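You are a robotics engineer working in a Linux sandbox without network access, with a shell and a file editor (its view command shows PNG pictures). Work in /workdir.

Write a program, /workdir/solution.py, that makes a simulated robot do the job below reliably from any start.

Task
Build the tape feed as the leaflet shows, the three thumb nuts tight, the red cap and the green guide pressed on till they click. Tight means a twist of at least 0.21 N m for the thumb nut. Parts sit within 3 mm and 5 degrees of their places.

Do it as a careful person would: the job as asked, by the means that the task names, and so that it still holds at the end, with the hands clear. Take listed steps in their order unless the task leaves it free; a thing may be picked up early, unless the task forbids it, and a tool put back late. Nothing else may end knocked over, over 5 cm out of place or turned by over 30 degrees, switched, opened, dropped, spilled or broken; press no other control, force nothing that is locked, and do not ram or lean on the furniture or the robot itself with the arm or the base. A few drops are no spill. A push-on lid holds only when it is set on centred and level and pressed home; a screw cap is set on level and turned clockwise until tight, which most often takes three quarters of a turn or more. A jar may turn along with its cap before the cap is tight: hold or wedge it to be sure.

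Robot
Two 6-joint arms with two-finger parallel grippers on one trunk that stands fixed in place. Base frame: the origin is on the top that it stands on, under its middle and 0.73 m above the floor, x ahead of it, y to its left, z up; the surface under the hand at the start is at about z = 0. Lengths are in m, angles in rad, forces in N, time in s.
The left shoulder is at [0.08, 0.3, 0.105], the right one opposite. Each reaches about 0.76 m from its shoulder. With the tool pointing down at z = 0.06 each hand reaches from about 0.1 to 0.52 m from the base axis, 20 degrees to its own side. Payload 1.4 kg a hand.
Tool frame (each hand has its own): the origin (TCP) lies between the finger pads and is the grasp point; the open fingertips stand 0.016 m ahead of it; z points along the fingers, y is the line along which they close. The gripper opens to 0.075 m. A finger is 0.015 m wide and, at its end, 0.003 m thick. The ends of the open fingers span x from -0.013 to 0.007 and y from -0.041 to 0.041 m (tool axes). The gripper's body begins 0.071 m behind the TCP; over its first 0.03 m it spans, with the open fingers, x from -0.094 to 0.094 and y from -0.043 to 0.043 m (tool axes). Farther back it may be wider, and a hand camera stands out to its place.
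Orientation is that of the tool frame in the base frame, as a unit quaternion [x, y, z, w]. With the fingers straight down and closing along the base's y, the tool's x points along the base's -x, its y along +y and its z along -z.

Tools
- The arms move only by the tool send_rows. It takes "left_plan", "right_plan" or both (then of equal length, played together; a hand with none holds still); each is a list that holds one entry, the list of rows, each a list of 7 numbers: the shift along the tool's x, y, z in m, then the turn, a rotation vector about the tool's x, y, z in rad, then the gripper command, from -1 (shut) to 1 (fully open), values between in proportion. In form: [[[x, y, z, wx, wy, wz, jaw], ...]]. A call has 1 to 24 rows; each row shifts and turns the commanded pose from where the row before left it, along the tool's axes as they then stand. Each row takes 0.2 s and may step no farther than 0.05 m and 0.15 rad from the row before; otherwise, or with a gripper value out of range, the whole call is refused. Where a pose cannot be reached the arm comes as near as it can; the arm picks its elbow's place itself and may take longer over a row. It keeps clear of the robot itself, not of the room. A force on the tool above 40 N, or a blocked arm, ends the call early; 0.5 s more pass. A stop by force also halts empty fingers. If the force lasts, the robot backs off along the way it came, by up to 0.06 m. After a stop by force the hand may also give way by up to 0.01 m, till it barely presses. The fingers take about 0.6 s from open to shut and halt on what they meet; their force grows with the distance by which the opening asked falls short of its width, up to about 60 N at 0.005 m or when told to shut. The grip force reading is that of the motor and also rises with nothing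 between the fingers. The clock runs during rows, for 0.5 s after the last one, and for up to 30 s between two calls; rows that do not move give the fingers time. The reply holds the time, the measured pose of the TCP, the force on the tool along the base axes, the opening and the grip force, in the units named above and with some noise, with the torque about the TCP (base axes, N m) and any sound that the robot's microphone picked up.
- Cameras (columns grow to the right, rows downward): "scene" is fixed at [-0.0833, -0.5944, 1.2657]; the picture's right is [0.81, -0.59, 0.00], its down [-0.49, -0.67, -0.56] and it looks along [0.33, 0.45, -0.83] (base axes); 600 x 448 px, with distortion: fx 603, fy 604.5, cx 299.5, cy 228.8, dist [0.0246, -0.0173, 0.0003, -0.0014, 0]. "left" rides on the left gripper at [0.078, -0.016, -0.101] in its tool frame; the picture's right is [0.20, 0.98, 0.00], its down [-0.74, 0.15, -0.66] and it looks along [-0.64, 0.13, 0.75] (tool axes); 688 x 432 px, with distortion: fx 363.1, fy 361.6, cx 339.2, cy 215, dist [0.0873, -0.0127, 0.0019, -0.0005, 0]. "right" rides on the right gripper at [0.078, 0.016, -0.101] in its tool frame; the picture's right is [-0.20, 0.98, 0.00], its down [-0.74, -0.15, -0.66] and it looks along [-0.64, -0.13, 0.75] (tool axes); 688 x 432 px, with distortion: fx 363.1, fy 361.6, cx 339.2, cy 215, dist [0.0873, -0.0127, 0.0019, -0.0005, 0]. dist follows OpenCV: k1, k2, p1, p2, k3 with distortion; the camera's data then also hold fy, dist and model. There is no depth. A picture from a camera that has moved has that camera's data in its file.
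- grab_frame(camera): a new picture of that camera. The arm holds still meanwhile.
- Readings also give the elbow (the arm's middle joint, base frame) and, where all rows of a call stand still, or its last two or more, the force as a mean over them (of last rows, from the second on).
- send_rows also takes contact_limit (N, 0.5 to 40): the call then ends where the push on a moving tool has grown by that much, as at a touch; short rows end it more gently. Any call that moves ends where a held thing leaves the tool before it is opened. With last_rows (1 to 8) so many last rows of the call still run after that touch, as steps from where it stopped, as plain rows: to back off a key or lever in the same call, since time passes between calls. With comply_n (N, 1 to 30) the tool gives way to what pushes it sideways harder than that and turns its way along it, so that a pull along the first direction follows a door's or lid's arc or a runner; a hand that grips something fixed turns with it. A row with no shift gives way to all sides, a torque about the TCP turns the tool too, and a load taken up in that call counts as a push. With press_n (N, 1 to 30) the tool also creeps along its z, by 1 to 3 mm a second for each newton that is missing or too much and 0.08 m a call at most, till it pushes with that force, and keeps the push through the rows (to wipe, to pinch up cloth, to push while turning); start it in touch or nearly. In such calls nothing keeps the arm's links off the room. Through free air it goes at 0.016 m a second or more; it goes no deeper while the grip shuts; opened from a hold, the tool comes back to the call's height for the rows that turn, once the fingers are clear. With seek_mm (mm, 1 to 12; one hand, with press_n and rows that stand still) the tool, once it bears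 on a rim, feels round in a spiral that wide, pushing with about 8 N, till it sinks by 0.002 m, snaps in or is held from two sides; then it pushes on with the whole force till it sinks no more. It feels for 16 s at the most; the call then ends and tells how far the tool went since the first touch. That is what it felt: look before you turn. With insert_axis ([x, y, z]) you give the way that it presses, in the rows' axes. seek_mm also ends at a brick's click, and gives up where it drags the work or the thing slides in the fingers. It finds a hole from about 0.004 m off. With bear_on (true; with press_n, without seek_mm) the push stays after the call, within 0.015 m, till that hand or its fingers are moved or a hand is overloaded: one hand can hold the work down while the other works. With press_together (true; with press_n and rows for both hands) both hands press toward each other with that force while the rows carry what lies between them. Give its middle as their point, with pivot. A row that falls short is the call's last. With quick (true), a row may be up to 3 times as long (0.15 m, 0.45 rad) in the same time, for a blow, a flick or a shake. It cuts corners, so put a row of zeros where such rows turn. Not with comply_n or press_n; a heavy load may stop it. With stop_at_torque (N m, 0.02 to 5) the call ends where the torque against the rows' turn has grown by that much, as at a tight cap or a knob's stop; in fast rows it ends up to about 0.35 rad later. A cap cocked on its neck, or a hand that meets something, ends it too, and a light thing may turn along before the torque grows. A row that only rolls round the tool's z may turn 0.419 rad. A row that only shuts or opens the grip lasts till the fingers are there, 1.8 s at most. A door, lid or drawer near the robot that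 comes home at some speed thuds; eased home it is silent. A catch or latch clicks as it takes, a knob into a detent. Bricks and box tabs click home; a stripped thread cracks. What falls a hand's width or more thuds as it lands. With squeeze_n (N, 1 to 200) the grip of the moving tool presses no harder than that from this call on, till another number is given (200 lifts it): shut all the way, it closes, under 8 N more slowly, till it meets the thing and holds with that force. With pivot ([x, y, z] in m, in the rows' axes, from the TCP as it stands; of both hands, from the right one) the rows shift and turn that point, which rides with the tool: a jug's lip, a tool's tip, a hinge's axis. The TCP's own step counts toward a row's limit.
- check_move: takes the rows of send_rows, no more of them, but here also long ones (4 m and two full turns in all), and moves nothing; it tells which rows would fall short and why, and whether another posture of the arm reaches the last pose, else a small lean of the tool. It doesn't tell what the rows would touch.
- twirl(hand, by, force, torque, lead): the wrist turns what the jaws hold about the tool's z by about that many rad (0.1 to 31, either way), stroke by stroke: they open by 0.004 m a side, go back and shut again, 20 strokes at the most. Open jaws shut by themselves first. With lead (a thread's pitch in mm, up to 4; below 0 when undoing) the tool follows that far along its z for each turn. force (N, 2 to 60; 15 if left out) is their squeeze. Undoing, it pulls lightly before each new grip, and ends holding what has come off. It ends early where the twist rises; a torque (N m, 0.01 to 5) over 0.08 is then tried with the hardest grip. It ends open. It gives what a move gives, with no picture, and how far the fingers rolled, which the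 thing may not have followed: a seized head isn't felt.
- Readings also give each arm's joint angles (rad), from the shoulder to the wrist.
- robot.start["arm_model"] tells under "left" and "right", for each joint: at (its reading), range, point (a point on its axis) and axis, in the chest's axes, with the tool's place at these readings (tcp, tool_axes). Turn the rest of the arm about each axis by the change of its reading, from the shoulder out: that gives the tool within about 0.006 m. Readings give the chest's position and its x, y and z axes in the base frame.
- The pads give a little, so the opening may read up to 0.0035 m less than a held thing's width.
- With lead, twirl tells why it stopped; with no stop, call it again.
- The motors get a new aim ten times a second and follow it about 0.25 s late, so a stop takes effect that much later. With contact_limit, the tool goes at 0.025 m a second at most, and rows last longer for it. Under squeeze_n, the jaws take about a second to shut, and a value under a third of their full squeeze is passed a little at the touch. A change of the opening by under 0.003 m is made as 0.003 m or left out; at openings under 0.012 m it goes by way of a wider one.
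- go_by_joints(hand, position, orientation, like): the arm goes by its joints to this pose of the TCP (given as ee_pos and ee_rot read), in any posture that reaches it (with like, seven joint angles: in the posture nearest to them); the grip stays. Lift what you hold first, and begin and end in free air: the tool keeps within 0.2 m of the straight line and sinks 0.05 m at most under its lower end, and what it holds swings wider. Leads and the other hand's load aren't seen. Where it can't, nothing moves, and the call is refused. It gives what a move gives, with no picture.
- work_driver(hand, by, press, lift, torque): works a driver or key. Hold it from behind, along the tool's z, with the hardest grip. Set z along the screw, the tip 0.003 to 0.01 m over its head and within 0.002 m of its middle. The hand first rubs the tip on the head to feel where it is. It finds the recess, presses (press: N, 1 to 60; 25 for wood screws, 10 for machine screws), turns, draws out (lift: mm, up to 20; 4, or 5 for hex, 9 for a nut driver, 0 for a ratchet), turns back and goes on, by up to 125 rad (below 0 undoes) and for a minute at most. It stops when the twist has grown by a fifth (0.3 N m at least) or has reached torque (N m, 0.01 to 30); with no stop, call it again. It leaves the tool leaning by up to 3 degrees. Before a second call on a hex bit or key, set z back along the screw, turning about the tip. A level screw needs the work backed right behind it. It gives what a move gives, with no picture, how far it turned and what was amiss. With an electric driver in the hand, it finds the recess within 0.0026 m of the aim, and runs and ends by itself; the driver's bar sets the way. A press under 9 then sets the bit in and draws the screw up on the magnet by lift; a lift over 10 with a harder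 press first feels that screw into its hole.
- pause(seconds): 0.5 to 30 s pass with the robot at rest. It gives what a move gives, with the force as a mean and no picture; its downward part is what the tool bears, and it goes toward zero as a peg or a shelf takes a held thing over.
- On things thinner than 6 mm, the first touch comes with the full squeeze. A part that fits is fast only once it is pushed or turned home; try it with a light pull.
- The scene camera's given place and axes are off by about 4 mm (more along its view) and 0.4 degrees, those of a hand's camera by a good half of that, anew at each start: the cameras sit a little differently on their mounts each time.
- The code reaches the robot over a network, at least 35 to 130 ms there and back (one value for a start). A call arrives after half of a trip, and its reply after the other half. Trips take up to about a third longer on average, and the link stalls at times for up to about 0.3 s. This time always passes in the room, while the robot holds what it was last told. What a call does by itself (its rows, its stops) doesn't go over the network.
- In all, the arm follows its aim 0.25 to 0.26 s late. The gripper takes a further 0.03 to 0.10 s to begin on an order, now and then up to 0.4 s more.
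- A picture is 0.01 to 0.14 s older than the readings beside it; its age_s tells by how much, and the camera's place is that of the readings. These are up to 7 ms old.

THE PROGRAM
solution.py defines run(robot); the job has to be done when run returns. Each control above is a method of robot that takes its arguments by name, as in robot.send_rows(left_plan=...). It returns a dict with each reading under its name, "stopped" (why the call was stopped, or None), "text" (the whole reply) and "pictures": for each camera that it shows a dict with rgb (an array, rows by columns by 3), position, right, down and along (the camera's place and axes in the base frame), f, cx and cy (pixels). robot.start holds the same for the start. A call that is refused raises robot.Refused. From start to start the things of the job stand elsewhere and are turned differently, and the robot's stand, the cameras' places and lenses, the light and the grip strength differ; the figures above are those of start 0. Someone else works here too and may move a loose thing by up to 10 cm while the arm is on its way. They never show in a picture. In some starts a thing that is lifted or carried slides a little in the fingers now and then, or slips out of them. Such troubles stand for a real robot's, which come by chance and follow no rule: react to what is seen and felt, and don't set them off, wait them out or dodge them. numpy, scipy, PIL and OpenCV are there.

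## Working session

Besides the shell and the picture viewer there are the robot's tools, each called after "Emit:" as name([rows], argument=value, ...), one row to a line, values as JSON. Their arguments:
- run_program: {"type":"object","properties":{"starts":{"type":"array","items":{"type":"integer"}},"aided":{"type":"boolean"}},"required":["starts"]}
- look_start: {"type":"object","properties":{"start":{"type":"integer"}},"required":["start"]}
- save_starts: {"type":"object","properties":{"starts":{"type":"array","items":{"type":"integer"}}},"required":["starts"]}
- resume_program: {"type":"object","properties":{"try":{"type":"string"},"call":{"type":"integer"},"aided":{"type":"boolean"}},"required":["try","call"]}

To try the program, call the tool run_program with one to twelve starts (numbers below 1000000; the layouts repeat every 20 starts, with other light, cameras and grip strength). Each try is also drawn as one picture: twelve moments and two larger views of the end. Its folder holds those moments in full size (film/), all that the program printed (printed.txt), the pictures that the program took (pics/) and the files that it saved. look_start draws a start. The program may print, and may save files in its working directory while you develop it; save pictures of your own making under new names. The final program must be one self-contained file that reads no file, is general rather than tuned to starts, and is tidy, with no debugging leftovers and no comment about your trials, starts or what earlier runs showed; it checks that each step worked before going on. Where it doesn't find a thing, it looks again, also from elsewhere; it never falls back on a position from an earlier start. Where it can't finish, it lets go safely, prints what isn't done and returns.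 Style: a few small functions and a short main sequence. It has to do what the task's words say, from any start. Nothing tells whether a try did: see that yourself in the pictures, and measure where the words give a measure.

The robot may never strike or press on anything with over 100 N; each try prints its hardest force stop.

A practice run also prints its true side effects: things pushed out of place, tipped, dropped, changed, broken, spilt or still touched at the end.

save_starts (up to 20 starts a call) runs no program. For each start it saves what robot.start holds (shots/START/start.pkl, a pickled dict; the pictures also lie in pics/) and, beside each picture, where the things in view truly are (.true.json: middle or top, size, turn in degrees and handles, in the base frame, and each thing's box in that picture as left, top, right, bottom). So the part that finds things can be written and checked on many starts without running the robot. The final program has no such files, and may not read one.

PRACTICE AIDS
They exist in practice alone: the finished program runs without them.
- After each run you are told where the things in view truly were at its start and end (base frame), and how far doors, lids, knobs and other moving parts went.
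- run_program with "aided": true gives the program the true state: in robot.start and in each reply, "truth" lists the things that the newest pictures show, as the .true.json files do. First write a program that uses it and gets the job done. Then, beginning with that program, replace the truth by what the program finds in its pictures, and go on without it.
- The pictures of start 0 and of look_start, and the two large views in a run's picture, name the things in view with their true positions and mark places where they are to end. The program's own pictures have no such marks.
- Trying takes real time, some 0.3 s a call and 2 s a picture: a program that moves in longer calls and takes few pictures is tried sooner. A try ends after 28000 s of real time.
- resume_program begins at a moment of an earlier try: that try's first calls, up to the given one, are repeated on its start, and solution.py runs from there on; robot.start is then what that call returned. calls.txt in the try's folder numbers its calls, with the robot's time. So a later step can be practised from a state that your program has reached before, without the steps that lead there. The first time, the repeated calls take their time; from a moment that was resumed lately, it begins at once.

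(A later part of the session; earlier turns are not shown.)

```bash
cd /workdir; cat dev/src/80_skills.py dev/src/90_main.py dev/trace.py
```

```text
# ---------------------------------------------------------------- handling


def travel(bench, arm, goal):
    """Takes a hand to a pose, on the shortest of several paths that clears everything."""
    if bench.working is not arm:
        park(bench, bench.working)
        bench.working = arm
    arm.reset()
    terrain, start, end = bench.terrain(), arm.tool, arm.joints(goal)

    def risk(aims):
        total = 0
        for a, b in zip([arm.q, *aims], aims):
            count = int(np.abs(b - a).max() / 0.06) + 1
            for q in np.linspace(b, a, count, endpoint=False):
                tool = arm.actual(q, 0, arm.error)
                room = min([headroom(terrain, tool, q[5], max(arm.jaw, arm.width), 6)]
                           + [terrain.headroom(carry(part.pose, part.kind.skin[::3]), 8) for part in arm.held(tool)])
                total += (1 + 2000 * max(0.012 - room, 0)) * np.abs(b - a).max() / count
        return total

    paths = []
    for level in (0.1, 0.13, 0.17):
        up, over = (arm.joints(raised(tool, max(level - tool[2, 3], 0))) for tool in (start, goal))
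        drawn_in = [np.r_[q[0], arm.overview(0)[1:4], q[4:]] for q in (up, over)]
        paths += [[up, up, over, over, end], [up, *drawn_in, over, over, end]]
    arm.play(min(paths, key=risk))
    if np.abs(arm.q - end).max() > 0.1:
        raise Setback("the hand did not get there")


def park(bench, arm):
    arm.jaw = 0
    travel(bench, arm, arm.actual(arm.overview(70), 0, arm.error))


def stand_off(bench, arm, tool, rise):
    """Draws back from a pose of the tool, so that the camera still sees what was between the fingers."""
    tool = raised(tool @ pose((0, 0, -0.03)), rise)
    return raised(tool, max(0, 5 * MM - headroom(bench.terrain(), tool, arm.joints(tool)[5], arm.jaw, 4)))


def peer(bench, place, tilt):
    """A picture of a place, taken from near by with the arm that gets there best."""
    spot, terrain = Part(SPACER, pose(place)), bench.terrain()
    ways = [(way.cost + abs(more) / 10 + (arm is not bench.working), way, arm) for arm in bench.arms for more in (0, 15, 30)
            if (way := stance(arm, terrain, spot, pointing((0, 0, 0), 0, (tilt + more) * DEG) @ pose((0, 0, -0.09)),
                              0.01, 10, 0.04, [(0, 6, 0)]))]
    _, way, arm = min(ways, key=lambda row: row[0], default=(0, None, bench.working))
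    if way:
        arm.jaw = 0
        travel(bench, arm, raised(spot.pose @ way.grasp, way.lift + 0.01))
    return bench.look(arm)


def take_hold(bench, move):
    """Shuts the fingers on the part, if it still lies as planned."""
    arm, part, pick = move.arm, move.part, move.pick
    arm.jaw, bench.last_seen = pick.opening, part.place
    for _ in range(3):
        planned = part.pose
        travel(bench, arm, stand_off(bench, arm, planned @ pick.grasp, 0.02))
        bench.review(bench.look(arm))
        off = twist(planned, part.pose)
        if part not in bench.loose or part.kind is not move.seat.kind or norm(off[:3]) > 0.012 or norm(off[3:]) > 12 * DEG:
            raise Setback(f"the {part.kind.name} does not lie as expected")
        if norm(off[:3]) < 4 * MM:
            break
    goal = part.pose @ pick.grasp
    lift = -headroom(bench.terrain(), goal, arm.q[5], pick.opening)
    if lift > 5 * MM:
        raise Setback(f"there is no room round the {part.kind.name}")
    goal = raised(goal, max(lift, 0))
    arm.settle(raised(goal, 0.035), 1.2 * MM)
    arm.slide(raised(goal, 0.035), goal, 0.4)
    arm.grip(0, squeeze_n=part.kind.squeeze)
    pad = part.pose @ pick.grasp @ PAD
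    slip = twist(pad, arm.tool @ PAD) * (1, 0, 1, 0, 1, 0)
    bench.loose.remove(part)
    arm.kind, arm.hold = part.kind, PAD @ inv(pad @ step(slip)) @ part.pose
    check_hold(arm)


def check_hold(arm):
    if abs(arm.width - arm.kind.width * MM + MM) > 3.5 * MM:
        name = arm.kind.name
        let_go(arm, 0.045)
        raise Setback(f"the {name} is not in the fingers")


def let_go(arm, rise):
    kind, arm.kind = arm.kind, None
    arm.grip(max(arm.width, kind.width * MM) + LET_GO)
    arm.rise(rise)


def spot_in_hand(bench, arm):
    """Takes a picture; returns the pose in which it shows the held part between the fingers, and how sure that is."""
    check_hold(arm)
    view = bench.look(arm, arm.held(arm.tool))
    frame, around = view.tool @ PAD, bodies_of(bench.built)

    def fitted(x, z, pitch):
        part = Part(arm.kind, frame @ pose((x * MM, 0, z * MM), (0, pitch * DEG, 0)) @ inv(PAD) @ arm.hold)
        match = fit(part.bodies, frame, spread_of((3, 0.4, 3), (1.5, 3, 1.5)), view, around, 8)
        return inv(view.tool) @ frame @ step(match.shift) @ inv(frame) @ part.pose, match.support

    hold, support = fitted(0, 0, 0)
    if support < 0.6:
        others = [fitted(*start) for start in itertools.product((-5, 0, 5), (0, 5), (-30, -15, 0, 15, 30))]
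        hold, support = max([(hold, support + 0.08), *others], key=lambda pair: pair[1])
    return hold, support


def line_up(bench, arm, seat, put, gaps):
    """Brings the held part just over its seat; returns the stance for the way in which it is really held."""
    for _ in range(3):
        like = max(seat.kind.alike, key=lambda like: np.trace(like.T @ put.grasp @ arm.hold))
        travel(bench, arm, raised(seat.pose @ like @ inv(arm.hold), seat.depth + 0.022))
        for gap in gaps:
            hold, _ = spot_in_hand(bench, arm)
            change = twist(arm.hold, hold)
            if norm(change[:3]) > 6 * MM or norm(change[3:]) > 8 * DEG:
                break
            arm.settle(raised(seat.pose @ like @ inv(hold), seat.depth + gap), gap / 8)
        else:
            return replace(put, grasp=like @ inv(hold))
        arm.hold = hold
        if not (put := put_stance(arm, bench.terrain(), seat, inv(hold))):
            break
    raise Setback(f"the {seat.kind.name} has slid in the fingers")


def lower(arm, goal, high, low):
    """Lowers the held part from one height over its seat to another; returns by how much it falls short."""
    arm.slide(raised(goal, high), raised(goal, low), 0.1 if high - low < 0.015 else 0.3)
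    return (arm.tool - goal)[2, 3] - low


def enter(arm, seat, goal, radius):
    """Sets the held part on the tip of its pin and, if it does not sink, feels round with a light push."""
    low, short = seat.depth - 7 * MM, 2.5 * MM if seat.kind not in FAST else 5.5 * MM
    if lower(arm, goal, seat.depth + 4 * MM, low) > short:
        arm.follow([pose(radius * np.sin(a / 6) * np.array([np.cos(a), np.sin(a), 0])) @ raised(goal, low)
                    for a in np.linspace(0, 6 * np.pi, 22)])
    return (arm.tool - goal)[2, 3] - low < short


def stroke(arm, seat, goal):
    """Poses of the tool round a nut, clockwise, from as far back to as far on as the arm gets."""
    tools = np.array([seat.pose @ pose(turn=(0, 0, -angle)) @ inv(seat.pose) @ goal for angle in np.arange(-32, 33) / 8])
    barred = arm.chain.slack(arm.rough_joints(tools)) < 0.04
    barred[32] = False
    return tools[~barred & (barred.cumsum() == barred.cumsum()[32])]


def ahead(arm, tools):
    """The rest of a way, from the pose that the tool is nearest to."""
    return [arm.tool, *tools[np.abs(arm.rough_joints(tools) - arm.q).max(1).argmin():]]


def start_thread(arm, seat, goal):
    """Turns the nut on the tip of its pin; tells whether it then holds against a light pull."""
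    arm.follow(ahead(arm, stroke(arm, seat, raised(goal, seat.depth - 7 * MM))))
    before = arm.tool
    arm.rise(7 * MM)
    return (arm.tool - before)[2, 3] < 3 * MM


def tighten(arm, seat):
    """Runs the held nut down stroke by stroke; tells whether it withstood the full twist."""
    tools = seat.pose @ NUT.alike @ NUT.grasps[1, 0]
    way = stroke(arm, seat, tools[np.abs(arm.rough_joints(tools) - arm.q).max(1).argmin()])
    snug = False
    for _ in range(int(600 / len(way))):
        arm.kind = None
        arm.grip(NUT.width * MM + ROOMY)
        arm.reset()
        arm.follow(ahead(arm, way[::-1]))
        arm.grip(0, squeeze_n=60 if snug else 25)
        arm.kind = NUT
        check_hold(arm)
        if not snug:
            snug = arm.follow(way, stop_at_torque=0.25)["stopped"] or arm.twist > 0.15
            continue
        for angle in np.arange(1, min(2 * len(way), 20)) / 16:
            arm.play([arm.joints(seat.pose @ pose(turn=(0, 0, -angle)) @ inv(seat.pose) @ way[0]) + arm.bias])
            if arm.twist > 0.4:
                return True
        snug = False
    return False


def mount(bench, arm, seat, put):
    """Threads the held part on its pin, or into its socket."""
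    if seat.kind is NUT:
        first = stroke(arm, seat, raised(seat.pose @ put.grasp, seat.depth))[:3][-1]
        put = replace(put, grasp=inv(seat.pose) @ raised(first, -seat.depth))
    for radius in (2, 2.5, 3.5, 4.5):
        put = line_up(bench, arm, seat, put, (7 * MM, 4 * MM))
        goal = seat.pose @ put.grasp
        sank = enter(arm, seat, goal, radius * MM)
        if seat.kind is NUT:
            if start_thread(arm, seat, goal):
                return put
        elif sank:
            hold, support = spot_in_hand(bench, arm)
            if support < 0.6 or seat.bears(Part(seat.kind, arm.tool @ hold)):
                return put
        arm.rise(0.02)
    raise Setback(f"the {seat.kind.name} does not go on")


def drive_home(arm, seat, put):
    """Takes a mounted part down to its seat; tells whether it is fast there, as far as it has to be."""
    if seat.kind is NUT:
        return tighten(arm, seat)
    if seat.kind in FAST and arm.tool[2, 2] < -0.95:
        return arm.push(28, 10)
    high = (arm.tool - seat.pose @ put.grasp)[2, 3]
    goal = raised(arm.tool, -high)
    if high > put.lift and lower(arm, goal, high, put.lift) > 3 * MM and seat.kind not in FAST:
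        arm.settle(raised(goal, put.lift), 1.2 * MM, 1)
    return seat.kind not in FAST


def find_on_seat(bench, view, seat):
    """The part that the view shows on a seat, or higher up on its pin, or None."""
    around = placed(FIXTURE) + bodies_of(bench.built)
    spread = spread_of((3, 3, 0.7) if seat.kind is REEL else (0.6, 0.6, 3), (2, 2, 1))
    best = Part(seat.kind, seat.pose, 0.45)
    for height in np.arange(0, seat.depth, 4 * MM):
        start = raised(seat.pose, height)
        match = fit(Part(seat.kind, start).bodies, start, spread, view, around)
        if match.length > 40 and match.support > best.score + 0.1 * (height > 0):
            best = Part(seat.kind, start @ step(match.shift), match.support)
    return best if best.score > 0.45 else None


def install(bench, move):
    arm, seat, put = move.arm, move.seat, move.put
    if not seat.bears(move.part):
        arm.rise(0.03)
        put = mount(bench, arm, seat, put)
    fast = drive_home(arm, seat, put)
    let_go(arm, 0.02)
    part = find_on_seat(bench, bench.look(arm, [Part(seat.kind, seat.pose)]), seat)
    arm.rise(max(0, seat.pose[2, 3] + seat.depth + 0.035 - arm.tool[2, 3]))
    for tilt in (10, 30):
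        if not (part and seat.holds(part)):
            part = find_on_seat(bench, peer(bench, seat.pose[:3, 3], tilt), seat) or part
    if part and fast and seat.holds(part):
        return bench.built.append(Part(seat.kind, part.pose if seat.kind is REEL else seat.pose))
    bench.loose += [part] if part else []
    raise Setback(f"the {seat.kind.name} is not home")


def set_aside(bench, arm, seat, put):
    put = line_up(bench, arm, seat, put, (12 * MM,))
    lower(arm, seat.pose @ put.grasp, 12 * MM, put.lift)
    let_go(arm, 0.045)
    bench.loose.append(Part(seat.kind, seat.pose, 0.6))


def free_hand(bench):
    """Sets down whatever the working hand still holds."""
    arm = bench.working
    if not arm.kind:
        return
    bench.last_seen = arm.tool[:3, 3] * (1, 1, 0)
    check_hold(arm)
    terrain, part = bench.terrain(), arm.held(arm.tool)[0]
    arm.rise(max(0, 0.02 - terrain.headroom(carry(part.pose, part.kind.skin))))
    for spare in spare_seats(terrain, part, part.place, pose(turn=part.pose[:3, :3])):
        if put := put_stance(arm, terrain, spare, inv(arm.hold)):
            return set_aside(bench, arm, spare, put)
    arm.rise(min(0, 2 * MM - terrain.headroom(carry(arm.tool @ arm.hold, part.kind.skin))))
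    let_go(arm, 0.045)


def search(bench, kind, tilt):
    """Looks over the table, first where a part was last seen, until all parts of a kind are known."""
    grid = [np.array([x, y, 0]) for x in (-0.13, 0.1) for y in np.arange(-0.45, 0.5, 0.15)]
    places = [bench.last_seen, *sorted(grid, key=lambda place: norm(place - bench.last_seen))]
    for place in [part.place for part in bench.loose if (kind, part.kind) == (RUBBER, ROLLER)] + places:
        if not bench.lacks(kind):
            break
        bench.review(peer(bench, place, tilt))


# ---------------------------------------------------------------- the job


def on(pin, kind, foot):
    x, y, top = PINS[pin]
    return Seat(kind, pose(np.array([x, y, foot]) * MM) @ inv(kind.foot), (top - foot) * MM)


ROLLER_PINS, PILLARS = ("far pin", "middle pin", "near pin"), ("far pillar", "near pillar")
LEAFLET_STEPS = [
    [*(on(pin, SPACER, DECK) for pin in ROLLER_PINS), on("spindle", RING, DECK)],
    [on("spindle", PLATTER, DECK + 10)],
    [on("spindle", REEL, DECK + 13)],
    [on("spindle", COVER, DECK + 20)],
    [on("middle pin", RUBBER, DECK + 10), on("far pin", ROLLER, DECK + 10), on("near pin", ROLLER, DECK + 10)],
    [on(pin, SLEEVE, DECK) for pin in PILLARS],
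    [Seat(BRIDGE, pose((0, -0.048, (DECK + 42) * MM)), (PINS["far pillar"][2] - DECK - 38) * MM)],
    [on("spindle", NUT, DECK + 49), *(on(pin, NUT, DECK + 46) for pin in PILLARS)],
    [Seat(GUIDE, pose((0, -0.152, (DECK + 19.5) * MM)), 10 * MM), on("middle pin", CAP, DECK + 46)],
]


def next_move(bench, seats, tilt):
    """The easiest move towards one of the seats, or None."""
    mounted = [seat for seat in seats if any(map(seat.bears, bench.loose))]
    for seat in mounted + seats:
        search(bench, seat.kind, tilt)
        parts = list(filter(seat.bears, bench.loose)) or [part for part in bench.loose if part.kind is seat.kind]
        if moves := list(filter(None, (plan(bench, part, seat) for part in parts))):
            return min(moves, key=lambda move: move.cost)
        for part in parts:
            bench.review(peer(bench, part.place, tilt))
    raise Setback(f"there is no way to the {seats[0].kind.name}")


def fill(bench, seats):
    """Fills the seats of one step of the leaflet; tells whether that worked."""
    for tilt in [20, 0, 35] * (2 + 2 * len(seats)):
        if not (seats := [seat for seat in seats if not any(map(seat.bears, bench.built))]):
            break
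        try:
            free_hand(bench)
            move = next_move(bench, seats, tilt)
            take_hold(bench, move)
            if move.seat in seats:
                install(bench, move)
            else:
                move.arm.rise(0.03)
                set_aside(bench, move.arm, move.seat, move.put)
        except Setback as setback:
            print(f"Trying anew: {setback}.")
    return all(any(map(seat.bears, bench.built)) for seat in seats)


def run(robot):
    bench = Bench(robot)
    done = all(fill(bench, seats) for seats in LEAFLET_STEPS)
    for tidy_up in (free_hand, free_hand, lambda bench: park(bench, bench.working)):
        with suppress(Setback):
            tidy_up(bench)
    left = [seat.kind.name for seats in LEAFLET_STEPS for seat in seats if not any(map(seat.bears, bench.built))]
    print("The tape feed is built." if done else f"Not built in: {', '.join(left)}.")

# ---- tracing (development only)
import io
class _P(pickle.Pickler):
    def persistent_id(s,o):
        if isinstance(o,Kind): return ('k',o.name)
        if isinstance(o,Rec): return ('r',)
        if isinstance(o,Terrain): return ('t',)
        if o is LEAFLET: return ('l',)
class _U(pickle.Unpickler):
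    def find_class(s,m,n): return globals()[n] if n in('Bench','Arm','Chain','Part','Solid','Match','Seat') else super().find_class(m,n)
    def persistent_load(s,p): return {k.name:k for k in KINDS+[RUBBER]}[p[1]] if p[0]=='k' else REC if p[0]=='r' else LEAFLET if p[0]=='l' else None
def _plain(b): return dict(arms=[{**a.__dict__,'chain':a.chain.__dict__,'reply':None} for a in b.arms],working=b.arms.index(b.working),feet=b.fixed[-1][1],loose=[(p.kind,p.pose,p.score) for p in b.loose],built=[(p.kind,p.pose) for p in b.built])
def _unplain(d):
    b=Bench.__new__(Bench); b.arms=[]
    for x in d['arms']:
        a=Arm.__new__(Arm); a.__dict__.update(x); a.chain=Chain.__new__(Chain); a.chain.__dict__.update(x['chain']); b.arms.append(a)
    b.last_seen=np.zeros(3); b.working=b.arms[d['working']]; b.loose=[Part(*x) for x in d['loose']]; b.built=[Part(*x) for x in d['built']]
    b.fixed=placed([LEAFLET])+placed(FEET,d['feet']); b.ground=Terrain(placed(FIXTURE+STAND)+b.fixed); return b
def dumps(o): f=io.BytesIO(); _P(f).dump(o); return f.getvalue()
def loads(b): return _U(io.BytesIO(b)).load()
W0=time.time(); STATES={}; VIEWS=[]; LOG=[]; N0=0
def say(*a): LOG.append(' '.join(map(str,a)))
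def mm(v): return np.round(np.array(v)*1000,1)
def wrap(owner,name,before=None,after=None):
    f=globals()[name] if owner is None else getattr(owner,name)
    def g(*a,**k):
        if before: before(*a,**k)
        r=f(*a,**k)
        if after: after(r,*a,**k)
        return r
    globals().__setitem__(name,g) if owner is None else setattr(owner,name,g)
def _desc(m):
    def st(P,s):
        T=P@s.grasp; h=np.arctan2(-T[1,0],-T[0,0]); return 'at %s yaw %.0f lean %.0f lift %.1f op %.0f sl %.2f'%(mm(P[:2,3]).round(),h/DEG,np.arccos(-T[2,2])/DEG,s.lift*1000,s.opening*1000,m.arm.chain.slack(m.arm.rough_joints(T)))
    return '%s cost %.1f %s %s | %s %s'%(m.part.kind.name,m.cost,m.arm.side,st(m.part.pose,m.pick),st(m.seat.pose,m.put),'' if m.seat.depth else 'SPARE')
def _fetch(b,m): STATES[REC.n]=dumps(_plain(b)); say('#%d t%.0f wall%.0f'%(REC.n,m.arm.reply['t'],time.time()-W0),_desc(m)); m.was=m.part.pose
wrap(None,'take_hold',_fetch,lambda r,b,m: say('  gripped: moved',mm(twist(m.was,m.part.pose)[:3]),'score %.2f'%m.part.score,'w %.1f'%(m.arm.width*1000),'hold-nominal',mm(twist(inv(m.pick.grasp),m.arm.hold)[:3])))
TRUE={'spacer':'brass spacer','platter':'reel platter','reel':'small tape reel','cover':'reel cover','sleeve':'pillar sleeve','bridge':'roller bridge','red cap':'oil cap','green guide':'tape guide'}
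F0=[None]
def truth_off(part):
    """estimate minus truth (mm), true tilt"""
    T=next((r.get('truth') for n,k,r in REC.log[::-1] if n=='grab_frame'),None)
    if not T: return ''
    for t in list(T)+list(REC.start.get('truth') or []):
        if t['name']=='tape feed base': F0[0]=np.array(t['centre'])*(1,1,0)
    c=[t for t in T if t['name']==TRUE.get(part.kind.name,part.kind.name)]
    if F0[0] is None or not c: return 'true?'
    t=min(c,key=lambda t:norm(t['centre']-F0[0]-part.place)); return 'est-true %s tilt %.0f/%d'%(mm(part.place-t['centre']+F0[0]),lean(part.pose)/DEG,t['tilt'])
def _look(v,b,arm,held=()):
    VIEWS.append(dumps(dict(n=REC.n,side=arm.side,tool=v.tool,camera=v.camera,read=v.read,width=v.width,posture=v.posture,gain=arm.gain,loose=[(p.kind,p.pose) for p in b.loose],built=[(p.kind,p.pose) for p in b.built],held=[(p.kind,p.pose) for p in held])))
wrap(Bench,'look',None,_look)
wrap(Arm,'align',None,lambda m,arm,v,*a: REC.n>31 and say('  #%d align'%REC.n,mm(m.shift),'sup %.2f len %.0f'%(m.support,m.length)))
def _hand(r,b,arm):
    h,sup=r; d=loads(VIEWS.pop()); p=Part(arm.kind,d['tool']@h); VIEWS.append(dumps({**d,'held':[(arm.kind,p.pose)]}))
    D=inv(PAD)@h@inv(arm.hold)@PAD; w=twist(EYE,D); say('     in hand',mm(w[:3]),np.round(w[3:]/DEG,1),'sup %.2f'%sup,truth_off(p))
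wrap(None,'spot_in_hand',None,_hand)
wrap(Arm,'settle',lambda arm,*a:setattr(arm,'n0',REC.n),lambda r,arm,g,*a: say('     settle x%d'%(REC.n-arm.n0),mm((arm.tool-g)[:3,3]),'bias',mm(arm.bias)))
wrap(None,'lower',None,lambda r,arm,g,hi,lo: say('  #%d lower to %.1f'%(REC.n,lo*1000),mm((arm.tool-raised(g,lo))[:3,3]),'F',arm.reply[arm.side+'_wrist_force'],'w %.1f'%(arm.width*1000)))
wrap(None,'enter',lambda arm,*a:setattr(arm,'n1',REC.n),lambda r,arm,s,g,*a: say('  #%d SPIRAL'%REC.n,r,mm((arm.tool-raised(g,s.depth))[:3,3])) if REC.n>arm.n1+1 else None)
wrap(None,'start_thread',None,lambda r,*a: say('  #%d thread'%REC.n,r))
wrap(None,'tighten',None,lambda r,arm,s: say('  #%d tight'%REC.n,r,arm.twist))
wrap(None,'peer',lambda b,p,t: say('  #%d PEER'%REC.n,mm(p),t))
wrap(None,'find_on_seat',None,lambda p,b,v,s: say('  #%d seat'%REC.n,*(('NONE',) if not p else (mm(p.place-s.pose[:3,3]),'lean %.1f sup %.2f'%(lean(p.pose)/DEG,p.score),truth_off(p)))))
wrap(Arm,'push',lambda arm,*a,**k:setattr(arm,'t0',arm.tool),lambda r,arm,*a,**k: say('  #%d push'%REC.n,a,k,r,mm((arm.tool-arm.t0)[:3,3]),'F',arm.reply[arm.side+'_wrist_force']))
_print=print
def print(*a,**k):
    say(*a)
    if not str(a[0]).startswith('   #'): _print(*a,**k)
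_run=run
def run(robot):
    global REC; REC=robot=Rec(robot); t0=time.process_time()
    try:
        if RESUME:
            st=pickle.load(open(RESUME[0]+'/states.pkl','rb')); REC.n=RESUME[1]; b=_unplain(loads(st[RESUME[1]]))
            r=robot._r.pause(seconds=0.5) if 'left_ee_pos' not in robot.start else robot.start
            REC.n+=r is not robot.start
            for a in b.arms: a.note(r)
            for t in pickle.load(open(RESUME[0]+'/rec.pkl','rb'))[0].get('truth') or []:
                if t['name']=='tape feed base': F0[0]=np.array(t['centre'])*(1,1,0)
            resumed(b)
        else: _run(robot)
    finally:
        robot.save(); pickle.dump(STATES,open('states.pkl','wb')); pickle.dump(VIEWS,open('views.pkl','wb')); say('cpu %.0f wall %.0f'%(time.process_time()-t0,time.time()-W0)); open('log.txt','w').write('\n'.join(LOG)+'\n')
def resumed(b):
    global Bench
    B=Bench; Bench=lambda r:b
    try: _run(REC)
    finally: Bench=B
RESUME=None
```

```bash
cd /workdir; ls -la runs/017_start1 runs/017_start0 | head -50; grep -c . runs/017_start1/log.txt; tail -5 runs/017_start1/log.txt; tail -3 runs/017_start0/log.txt; cat dev/dbg.py
```

```text
runs/017_start0:
total 8916
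drwxr-xr-x  4 agent agent    4096 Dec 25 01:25 .
drwxr-xr-x 36 agent agent    4096 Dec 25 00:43 ..
-rw-r--r--  1 agent agent   17758 Jan  1  1970 calls.txt
drwxr-xr-x  2 agent agent    4096 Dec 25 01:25 film
-rw-r--r--  1 agent agent 1431077 Jan  1  1970 film.png
-rw-r--r--  1 agent agent   25455 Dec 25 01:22 log.txt
drwxr-xr-x  2 agent agent   12288 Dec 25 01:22 pics
-rw-r--r--  1 agent agent    1079 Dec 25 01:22 printed.txt
-rw-r--r--  1 agent agent 6131090 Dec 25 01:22 rec.pkl
-rw-r--r--  1 agent agent   75179 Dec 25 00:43 solution.py
-rw-r--r--  1 agent agent  985626 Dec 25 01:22 states.pkl
-rw-r--r--  1 agent agent  417986 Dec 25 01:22 views.pkl

runs/017_start1:
total 17048
drwxr-xr-x  4 agent agent     4096 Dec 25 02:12 .
drwxr-xr-x 36 agent agent     4096 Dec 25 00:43 ..
-rw-r--r--  1 agent agent    56478 Jan  1  1970 calls.txt
drwxr-xr-x  2 agent agent     4096 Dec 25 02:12 film
-rw-r--r--  1 agent agent  1312373 Jan  1  1970 film.png
-rw-r--r--  1 agent agent    73226 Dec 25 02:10 log.txt
drwxr-xr-x  2 agent agent    36864 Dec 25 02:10 pics
-rw-r--r--  1 agent agent     1723 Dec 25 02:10 printed.txt
-rw-r--r--  1 agent agent 12834397 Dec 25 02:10 rec.pkl
-rw-r--r--  1 agent agent    75179 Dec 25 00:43 solution.py
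-rw-r--r--  1 agent agent  1132350 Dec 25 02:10 states.pkl
-rw-r--r--  1 agent agent  1904404 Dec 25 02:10 views.pkl
1239
  #2332 PEER [-130.  150.    0.] 35
   #2334 send_rows {'left hand out of reach, approached as far as the arm can': "row 10 (row 10: the arm would meet the robot's body; short by 0.016 m and 0.017 rad)"}
Trying anew: the hand did not get there.
Not built in: green guide, red cap.
cpu 569 wall 5221
Trying anew: the green guide does not lie as expected.
Not built in: green guide, red cap.
cpu 130 wall 2377

# ================= development only
import pickle, time, os, sys
np.set_printoptions(precision=1,suppress=True,linewidth=200)
class Rec:
    def __init__(s,robot): s._r=robot; s.start=robot.start; s.Refused=robot.Refused; s.log=[]; s.n=0; s.verbose=True
    def __getattr__(s,name):
        def call(**kw):
            s.n+=1
            try: r=getattr(s._r,name)(**kw)
            except s.Refused as e: s.log.append((name,kw,str(e))); print('   #%d %s REFUSED %s'%(s.n,name,e)); raise
            s.log.append((name,kw,{k:({c:{a:b for a,b in p.items() if a!='rgb'} for c,p in v.items()} if k=='pictures' else v) for k,v in r.items()}))
            extra={k:v for k,v in r.items() if v and not k.startswith(('left_','right_','chest','left joints','right joints')) and k not in('t','text','pictures','truth','arm_model')}
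            if extra and s.verbose: print('   #%d %s'%(s.n,name),extra)
            return r
        return call
    def save(s): pickle.dump(({k:v for k,v in s.start.items()},s.log),open('rec.pkl','wb'))
REC=None
def overlay(view,bodies,blockers=(),scale=2,im=None,col=(255,0,255),gamma=.8):
    if im is None: im=cv2.resize((255*(np.clip(view.rgb,0,255)/255)**gamma).astype(np.uint8)[...,::-1],None,fx=scale,fy=scale,interpolation=cv2.INTER_CUBIC)
    if bodies:
        pts=view.outline(bodies,blockers)[0]
        for u in view.project(pts): cv2.circle(im,tuple(int(16*((a+.5)*scale-.5)) for a in u),10,col,-1,cv2.LINE_AA,4)
    return im
def shot(view,bodies,tag=''):
    os.makedirs('dbg',exist_ok=True); cv2.imwrite('dbg/%03d_%s.jpg'%(REC.n,tag.replace(' ','_')),overlay(view,bodies)[:720])
```

```bash
cd /workdir; grep -v -e align -e settle runs/017_start1/log.txt | cut -c1-210 | sed -n 1,210p
```

```text
#30 t30 wall56 spacer cost 0.3 left at [153. 105.] yaw 90 lean 0 lift 0.0 op 34 sl 0.34 | at [ 11. -13.] yaw -15 lean 0 lift 0.0 op 25 sl 0.42 
   #39 send_rows {'stopped': 'stopped in row 2 (left hand): the held thing left the tool; the commanded pose is now the measured one', 'stopped in row 2 (left hand)': 'the held thing left the tool; the commande
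Trying anew: stopped in row 2 (left hand): the held thing left the tool; the commanded pose is now the measured one.
#39 t75 wall80 spacer cost 0.2 left at [152. 104.] yaw 90 lean 0 lift 0.0 op 34 sl 0.35 | at [ 11. -13.] yaw -15 lean 0 lift 0.0 op 25 sl 0.42 
Trying anew: the spacer is not in the fingers.
  #48 PEER [152.5 104.5  14.2] 35
#51 t97 wall106 spacer cost 0.2 left at [154. 107.] yaw 89 lean 0 lift 0.0 op 34 sl 0.34 | at [ 11. -13.] yaw -15 lean 0 lift 0.0 op 25 sl 0.43 
  gripped: moved [ 0.  -0.6  0.1] score 0.89 w 15.4 hold-nominal [ 0.   1.  -0.5]
     in hand [-6.1 -0.3  6.2] [0.3 0.  0.4] sup 0.56 true?
     in hand [-1.  -0.4  1.4] [ 0.5 -1.5  0.7] sup 0.66 true?
     in hand [-1.  -0.4  1.4] [ 0.4 -1.3  0.6] sup 0.63 true?
  #74 lower to 41.9 [0.  0.2 0.6] F [0.0, -0.9, 0.7] w 15.4
     in hand [-1.  -0.4  1.4] [ 0.4 -1.   0.6] sup 0.66 true?
  #76 lower to 0.0 [-1.3 -0.3 40. ] F [-1.5, 0.9, 20.2] w 15.4
  #80 seat NONE
  #81 PEER [ 11. -13.  26.] 10
  #84 seat NONE
  #84 PEER [ 11. -13.  26.] 30
  #87 seat NONE
Trying anew: the spacer is not home.
  #87 PEER [154.2 107.   14.2] 20
  #90 PEER [100. 150.   0.] 20
  #93 PEER [100.  -0.   0.] 20
  #96 PEER [100. 300.   0.] 20
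  #99 PEER [ 100. -150.    0.] 20
  #102 PEER [-130.  150.    0.] 20
  #105 PEER [-130.   -0.    0.] 20
#108 t204 wall239 spacer cost 0.2 left at [-106.   52.] yaw 14 lean 0 lift 0.0 op 34 sl 0.61 | at [ 11. -13.] yaw -45 lean 0 lift 0.0 op 25 sl 0.43 
  gripped: moved [-0.3  0.3  0.2] score 0.92 w 16.6 hold-nominal [0.5 0.1 0.6]
     in hand [-1.9 -0.5  2.8] [-0.2 -0.   0.1] sup 0.58 true?
     in hand [-6.4 -0.5  8.3] [  0.4 -14.3   0.4] sup 0.63 true?
     in hand [-6.5  0.1  4.5] [-0.  26.9 -0.1] sup 0.64 true?
     in hand [ 0.5  0.1 -0.1] [-0.2 -1.6 -0.2] sup 0.70 true?
     in hand [0.3 0.1 0.3] [-0.2 -1.6 -0.2] sup 0.69 true?
  #140 lower to 41.9 [ 0.2 -0.6  1.3] F [0.0, 0.2, 0.4] w 16.6
     in hand [0.  0.1 0.6] [-0.1 -1.2 -0.2] sup 0.73 true?
  #142 lower to 0.0 [ 0.1 -1.  32. ] F [-2.2, 1.7, 16.3] w 16.6
  #146 seat NONE
  #147 PEER [ 11. -13.  26.] 10
  #150 seat NONE
  #150 PEER [ 11. -13.  26.] 30
  #153 seat NONE
Trying anew: the spacer is not home.
  #153 PEER [-106.4   52.4    5. ] 0
#156 t293 wall364 spacer cost 0.9 left at [ 128. -185.] yaw -45 lean 23 lift 1.4 op 34 sl 0.49 | at [ 11. -13.] yaw -90 lean 23 lift 1.4 op 25 sl 0.68 
  gripped: moved [-0.6 -0.5 -0.1] score 1.00 w 15.7 hold-nominal [-0.5  0.5 -3.2]
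     in hand [-2.5 -0.4  2.3] [ 0.4  0.5 -0.3] sup 0.66 true?
     in hand [-2.5 -0.4  2.4] [ 0.5  0.4 -0.3] sup 0.66 true?
  #175 lower to 41.9 [ 1.2 -1.9  5.6] F [-0.5, 0.7, 2.6] w 15.7
  #176 SPIRAL False [ 2.  -1.2 -1.4]
     in hand [-2.5 -0.4  2.3] [ 0.4  0.7 -0.2] sup 0.67 true?
     in hand [-2.6 -0.4  2.5] [ 0.4  0.7 -0.3] sup 0.67 true?
  #188 lower to 41.9 [ 0.9 -0.8  5.6] F [2.5, -0.2, 4.1] w 15.7
  #189 SPIRAL False [ 1.6 -0.6 -1.5]
     in hand [-2.5 -0.4  2.3] [ 0.5  0.8 -0.3] sup 0.66 true?
     in hand [-2.6 -0.4  2.4] [ 0.4  0.8 -0.3] sup 0.65 true?
  #199 lower to 41.9 [ 1.  -0.4  5.5] F [-1.2, 0.5, 1.4] w 15.4
  #200 SPIRAL False [ 2.1  0.7 -1.5]
     in hand [-2.4 -0.4  2.2] [ 0.4  1.  -0.2] sup 0.60 true?
     in hand [-2.5 -0.4  2.2] [ 0.4  1.  -0.2] sup 0.63 true?
  #212 lower to 41.9 [ 0.1 -1.3  1.8] F [-2.5, 0.9, -0.8] w 15.4
     in hand [-2.5 -0.4  2.3] [ 0.4  1.  -0.2] sup 0.67 true?
  #214 lower to 1.4 [-1.8 -1.   0.7] F [-0.6, 0.4, 0.2] w 15.4
  #217 seat [0.5 0.1 0.3] lean 1.0 sup 0.92 true?
#218 t60 wall562 spacer cost 1.1 right at [ 176. -186.] yaw 45 lean 23 lift 1.2 op 34 sl 0.50 | at [-11. -48.] yaw 90 lean 23 lift 1.4 op 25 sl 0.64 
  gripped: moved [-0.1  1.1  0.1] score 1.00 w 15.7 hold-nominal [-1.9 -1.9 -7.4]
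     in hand [-0.5  0.1  0.3] [ 0.1 -1.4 -0. ] sup 0.94 true?
     in hand [-0.5  0.   0.3] [ 0.1 -1.5 -0. ] sup 0.96 true?
  #244 lower to 47.8 [ 1.6 -0.  -2.5] F [0.1, -0.4, -0.5] w 15.4
     in hand [-0.5  0.   0.3] [-0.  -1.7  0. ] sup 0.93 true?
  #246 lower to 1.4 [2.6 0.6 2.3] F [1.6, 1.7, 0.6] w 15.4
  #249 seat [-0.5  0.   0.8] lean 1.2 sup 0.93 true?
#250 t444 wall641 spacer cost 7.8 left at [49. 46.] yaw -16 lean 21 lift 0.4 op 34 sl 0.89 | at [-130. -140.] yaw -30 lean 21 lift 0.4 op 25 sl 0.91 SPARE
  gripped: moved [ 0.1 -0.1  0. ] score 0.92 w 15.4 hold-nominal [-0.  -1.2 -1.2]
     in hand [-2.2 -0.7  3.5] [ 0.1  0.8 -0.3] sup 0.60 true?
  #267 lower to 0.4 [-0.2  0.7  0.3] F [-0.4, 1.0, -1.3] w 15.4
#269 t518 wall689 spacer cost 3.4 right at [-130. -140.] yaw 150 lean 33 lift 0.0 op 34 sl 0.38 | at [ 11. -83.] yaw -0 lean 57 lift 6.7 op 25 sl 0.65 
  gripped: moved [0. 0. 0.] score 0.60 w 15.7 hold-nominal [-0.  -2.9  0.1]
     in hand [-0.3 -0.  -0.8] [ 0.1 -0.5 -0.1] sup 0.75 true?
     in hand [-0.4  0.  -0.6] [ 0.  -0.6 -0. ] sup 0.76 true?
  #290 lower to 41.9 [0.6 0.7 4. ] F [-0.2, -0.6, -0.3] w 15.7
  #291 SPIRAL True [ 0.9  0.5 -5.5]
     in hand [ 0.1 -0.  -1.6] [ 0.  -0.5 -0. ] sup 0.75 true?
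  #293 lower to 6.7 [ 0.4 -0.1  0.8] F [0.0, -0.8, -0.9] w 15.7
  #296 seat [-0.2 -0.4  0.3] lean 0.4 sup 0.72 true?
#297 t560 wall767 brake ring cost 0.3 left at [114. 156.] yaw 91 lean 0 lift 0.2 op 54 sl 0.42 | at [  0. 108.] yaw 90 lean 0 lift 0.0 op 45 sl 0.42 
  gripped: moved [-1.  -1.  -0.2] score 0.94 w 36.8 hold-nominal [-0.  -0.6 -1.1]
     in hand [-4.3 -1.3  1.8] [ 0.5 -1.8  1.3] sup 0.81 true?
     in hand [-4.1 -1.3  1.7] [ 0.6 -1.7  1.3] sup 0.83 true?
  #316 lower to 52.3 [0.3 0.5 4.4] F [1.3, 0.5, 3.4] w 36.8
  #317 SPIRAL False [ 0.4  0.2 -2.8]
     in hand [-4.2 -1.3  1.7] [ 0.6 -1.9  1.3] sup 0.83 true?
     in hand [-4.2 -1.3  1.7] [ 0.7 -2.   1.3] sup 0.86 true?
  #330 lower to 52.3 [-0.3 -1.3  4.3] F [-1.5, 0.6, 1.7] w 36.8
  #331 SPIRAL False [ 0.4  0.5 -2.6]
     in hand [-4.2 -1.3  1.8] [ 0.5 -2.3  1.3] sup 0.81 true?
     in hand [-4.2 -1.3  1.7] [ 0.7 -2.2  1.3] sup 0.83 true?
  #341 lower to 52.3 [ 1.1 -0.   4.4] F [2.8, 0.8, 3.4] w 36.8
  #342 SPIRAL False [ 1.3  0.4 -2.7]
     in hand [-4.1 -1.4  1.6] [ 0.6 -2.4  1.4] sup 0.83 true?
     in hand [-4.2 -1.3  1.7] [ 0.6 -2.4  1.3] sup 0.83 true?
  #353 lower to 52.3 [1.3 0.7 4. ] F [-0.4, -0.2, 2.3] w 36.8
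  #354 SPIRAL True [-1.   2.7 -7.6]
     in hand [-4.  -1.4  1.5] [ 0.6 -2.3  1.4] sup 0.87 true?
  #356 lower to 0.0 [-0.4  2.2 -1. ] F [-0.5, 1.1, 0.1] w 36.8
  #359 seat [-0.3 -0.5 -0.1] lean 0.5 sup 0.98 true?
#360 t751 wall957 platter cost 0.1 left at [-22. 265.] yaw 107 lean 0 lift 0.0 op 32 sl 0.55 | at [  0. 108.] yaw 90 lean 0 lift 0.0 op 23 sl 0.42 
  gripped: moved [ 0.1 -0.  -0.1] score 0.88 w 15.0 hold-nominal [-0.1  0.3 -0. ]
     in hand [-1.4 -1.6 -0.7] [0.8 0.2 0.3] sup 0.79 true?
     in hand [-1.4 -1.6 -0.7] [0.8 0.2 0.2] sup 0.78 true?
  #381 lower to 42.3 [-0.2  0.7  0.1] F [-0.8, 0.9, -1.2] w 15.0
     in hand [-1.4 -1.6 -0.7] [0.7 0.2 0.1] sup 0.77 true?
  #383 lower to 0.0 [0.2 3.  0.4] F [-0.6, 1.4, 0.1] w 15.0
  #386 seat [ 0.1 -0.3  0.5] lean 0.3 sup 0.92 true?
#387 t801 wall1021 reel cost 0.5 left at [ 40. 474.] yaw 91 lean 2 lift 0.0 op 40 sl 0.25 | at [  0. 108.] yaw 75 lean 12 lift 0.0 op 31 sl 0.46 
  gripped: moved [ 0.7  0.6 -1.2] score 0.75 w 24.3 hold-nominal [ 0.   1.  -3.3]
     in hand [ 4.4 -1.4 -1.2] [ 0.1 -0.1 -1.3] sup 0.74 true?
     in hand [ 4.4 -1.4 -1.2] [ 0.1 -0.1 -1.3] sup 0.72 true?
  #409 lower to 39.3 [ 0.1  0.8 -0.1] F [-0.6, 0.6, -1.3] w 23.7
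     in hand [ 4.6 -1.5 -0.5] [ 0.1 -1.7 -1.4] sup 0.78 true?
  #411 lower to 0.0 [1.2 0.6 1.4] F [-0.6, 0.1, 0.0] w 23.7
  #414 seat [ 2.3 -2.  -0. ] lean 0.3 sup 0.76 true?
  #415 PEER [  0.  108.   43.5] 10
  #418 seat [ 2.5 -1.9 -0. ] lean 0.2 sup 0.72 true?
  #418 PEER [  0.  108.   43.5] 30
  #421 seat [ 2.5 -1.8  0.1] lean 0.3 sup 0.81 true?
Trying anew: the reel is not home.
#421 t867 wall1093 reel cost 0.4 left at [  2. 106.] yaw 75 lean 12 lift 0.9 op 40 sl 0.42 | at [  0. 108.] yaw 15 lean 12 lift 0.0 op 31 sl 0.60 
  gripped: moved [-0.3  0.2  0. ] score 0.76 w 24.0 hold-nominal [ 0.1  0.4 -1.4]
     in hand [ 1.5 -0.3  2.5] [-1.3 -1.   0.1] sup 0.61 true?
     in hand [ 1.5 -0.3  2.4] [-1.1 -1.   0.1] sup 0.58 true?
  #438 lower to 39.3 [0.4 0.8 0.5] F [-1.9, 0.2, -1.4] w 24.0
     in hand [ 1.5 -0.3  2.3] [-1.1 -1.   0. ] sup 0.58 true?
  #440 lower to 0.0 [-0.6 -0.7  0.9] F [0.2, 0.4, -1.2] w 24.0
  #443 seat NONE
  #444 PEER [  0.  108.   43.5] 10
  #447 seat [-0.1 -3.1 -0.1] lean 2.4 sup 0.61 true?
  #447 PEER [  0.  108.   43.5] 30
  #450 seat [-1.  -4.1  0.1] lean 0.3 sup 0.78 true?
Trying anew: the reel is not home.
#450 t921 wall1158 reel cost 0.2 left at [ -1. 104.] yaw -15 lean 0 lift 0.3 op 40 sl 0.43 | at [  0. 108.] yaw -15 lean 0 lift 0.0 op 31 sl 0.43 
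  gripped: moved [-0.2 -0.1  0.1] score 0.76 w 24.3 hold-nominal [ 0.2 -0.  -0.7]
     in hand [-0.7 -0.5  4.9] [-1.6 -0.3 -0.1] sup 0.63 true?
     in hand [-0.7 -0.4  4.8] [-1.5 -0.4 -0. ] sup 0.62 true?
  #464 lower to 39.3 [-0.1 -0.4 -0.5] F [-1.1, -0.2, -1.0] w 24.3
     in hand [-0.5 -0.5  4.7] [-1.5 -0.3  0.2] sup 0.66 true?
  #466 lower to 0.0 [ 0.6 -0.6  0.9] F [0.6, -0.3, -0.5] w 24.3
  #469 seat [-0.2 -3.   0.2] lean 0.2 sup 0.79 true?
  #470 PEER [  0.  108.   43.5] 10
  #473 seat [ 0.  -3.   0.1] lean 0.2 sup 0.71 true?
  #473 PEER [  0.  108.   43.5] 30
  #476 seat [ 0.1 -2.9  0.1] lean 0.3 sup 0.79 true?
Trying anew: the reel is not home.
#476 t967 wall1217 reel cost 0.4 left at [  0. 105.] yaw 45 lean 12 lift 1.0 op 40 sl 0.52 | at [  0. 108.] yaw -0 lean 12 lift 0.0 op 31 sl 0.63 
  gripped: moved [-0.1  0.4 -0.1] score 0.79 w 24.0 hold-nominal [ 0.2  0.2 -2.1]
     in hand [ 1.  -0.4  3.4] [-1.5 -0.7  0.1] sup 0.67 true?
     in hand [ 1.  -0.4  3.5] [-1.6 -0.5  0.1] sup 0.62 true?
  #496 lower to 39.3 [-0.7  0.2  0.2] F [-1.0, -0.6, -2.3] w 24.0
     in hand [ 1.2 -0.4  3.6] [-1.6 -0.4  0.2] sup 0.62 true?
  #498 lower to 0.0 [ 1.1 -0.6  2.1] F [-0.5, 0.4, -2.3] w 24.0
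  #501 seat NONE
  #502 PEER [  0.  108.   43.5] 10
  #505 seat [ 0.4 -2.5 -0. ] lean 2.3 sup 0.56 true?
  #505 PEER [  0.  108.   43.5] 30
  #508 seat [-0.4 -3.2  0.1] lean 0.3 sup 0.80 true?
Trying anew: the reel is not home.
#508 t1024 wall1285 reel cost 0.3 left at [ -0. 105.] yaw -0 lean 12 lift 0.8 op 40 sl 0.63 | at [  0. 108.] yaw -0 lean 12 lift 0.0 op 31 sl 0.63 
  gripped: moved [0. 0. 0.] score 0.72 w 24.3 hold-nominal [-0.9 -0.  -1. ]
     in hand [ 0.1 -0.5  3. ] [-1.3 -0.5  0.1] sup 0.67 true?
     in hand [ 0.  -0.4  3.1] [-1.3 -0.4  0. ] sup 0.61 true?
  #529 lower to 39.3 [ 0.8 -0.4  1.3] F [0.9, -0.4, -0.3] w 24.3
     in hand [ 0.1 -0.5  3.2] [-1.4 -0.3  0.1] sup 0.60 true?
  #531 lower to 0.0 [0.1 0.8 0.7] F [1.6, -0.2, -0.6] w 24.3
  #534 seat [-0.1 -2.9  0.2] lean 0.3 sup 0.81 true?
  #535 PEER [  0.  108.   43.5] 10
  #538 seat [-0.  -2.9  0. ] lean 0.2 sup 0.73 true?
  #538 PEER [  0.  108.   43.5] 30
  #541 seat [ 0.  -2.9  0.1] lean 0.3 sup 0.79 true?
Trying anew: the reel is not home.
#541 t1084 wall1348 reel cost 0.4 left at [  0. 105.] yaw 45 lean 12 lift 1.0 op 40 sl 0.52 | at [  0. 108.] yaw -0 lean 12 lift 0.0 op 31 sl 0.63 
  gripped: moved [-0.1  0.4 -0.1] score 0.76 w 23.7 hold-nominal [ 0.7  0.7 -1.2]
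     in hand [ 1.7 -0.5  3.4] [-1.4 -0.6  0.3] sup 0.57 true?
     in hand [ 1.8 -0.5  3.4] [-1.5 -0.6  0.2] sup 0.59 true?
  #562 lower to 39.3 [-0.7  0.  -0.3] F [-0.9, 0.5, -1.7] w 23.7
     in hand [ 1.9 -0.5  3.5] [-1.6 -0.4  0.3] sup 0.58 true?
  #564 lower to 0.0 [-1.7 -0.2  0. ] F [0.5, -0.4, -1.5] w 23.7
  #567 seat NONE
  #568 PEER [  0.  108.   43.5] 10
  #571 seat [-3.2 -2.1 -0.2] lean 2.3 sup 0.57 true?
  #571 PEER [  0.  108.   43.5] 30
  #574 seat [-3.7 -1.8 -0.2] lean 0.8 sup 0.52 true?
Trying anew: the reel is not home.
#574 t1145 wall1420 reel cost 0.3 left at [ -4. 106.] yaw -90 lean 1 lift 0.4 op 40 sl 0.45 | at [  0. 108.] yaw -15 lean 0 lift 0.0 op 31 sl 0.42 
Trying anew: the reel does not lie as expected.
#577 t1153 wall1428 reel cost 0.1 left at [ -5. 106.] yaw -90 lean 1 lift 0.4 op 40 sl 0.45 | at [  0. 108.] yaw -90 lean 0 lift 0.0 op 31 sl 0.45 
Trying anew: the reel does not lie as expected.
#580 t1159 wall1438 reel cost 0.1 left at [ -5. 105.] yaw -76 lean 0 lift 0.4 op 40 sl 0.45 | at [  0. 108.] yaw -90 lean 0 lift 0.0 op 31 sl 0.45 
Trying anew: the reel does not lie as expected.
#583 t1165 wall1447 reel cost 0.1 left at [ -5. 105.] yaw -59 lean 0 lift 0.4 op 40 sl 0.44 | at [  0. 108.] yaw -75 lean 0 lift 0.0 op 31 sl 0.45 
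  gripped: moved [0. 0. 0.] score 0.64 w 24.6 hold-nominal [ 0.4 -0.7 -0.5]
     in hand [ 0.8 -1.3  0.8] [ 0.1 -1.   0.1] sup 0.64 true?
     in hand [ 0.7 -1.2  1.3] [-0.3 -0.6  0. ] sup 0.65 true?
  #603 lower to 39.3 [ 0.2 -0.3  1.3] F [-1.1, 0.6, -2.4] w 24.6
     in hand [ 0.8 -1.3  0.7] [ 0.2 -0.7 -0. ] sup 0.65 true?
  #605 lower to 0.0 [-1.3 -0.2  0.5] F [-0.3, -0.4, -1.6] w 24.6
  #608 seat [0.4 0.8 0.3] lean 0.4 sup 0.79 true?
#609 t1218 wall1501 cover cost 0.2 left at [131. 271.] yaw -90 lean 0 lift 0.0 op 42 sl 0.30 | at [  0. 108.] yaw -75 lean 0 lift 0.0 op 33 sl 0.37 
  gripped: moved [-0.9 -0.6 -0.4] score 0.97 w 24.0 hold-nominal [-0.  -0.5 -2.2]
     in hand [-0.1 -1.3 -0.2] [ 1.3 -0.2  0.2] sup 0.69 true?
     in hand [-0.1 -1.3 -0.1] [ 1.2 -0.2  0.2] sup 0.72 true?
```

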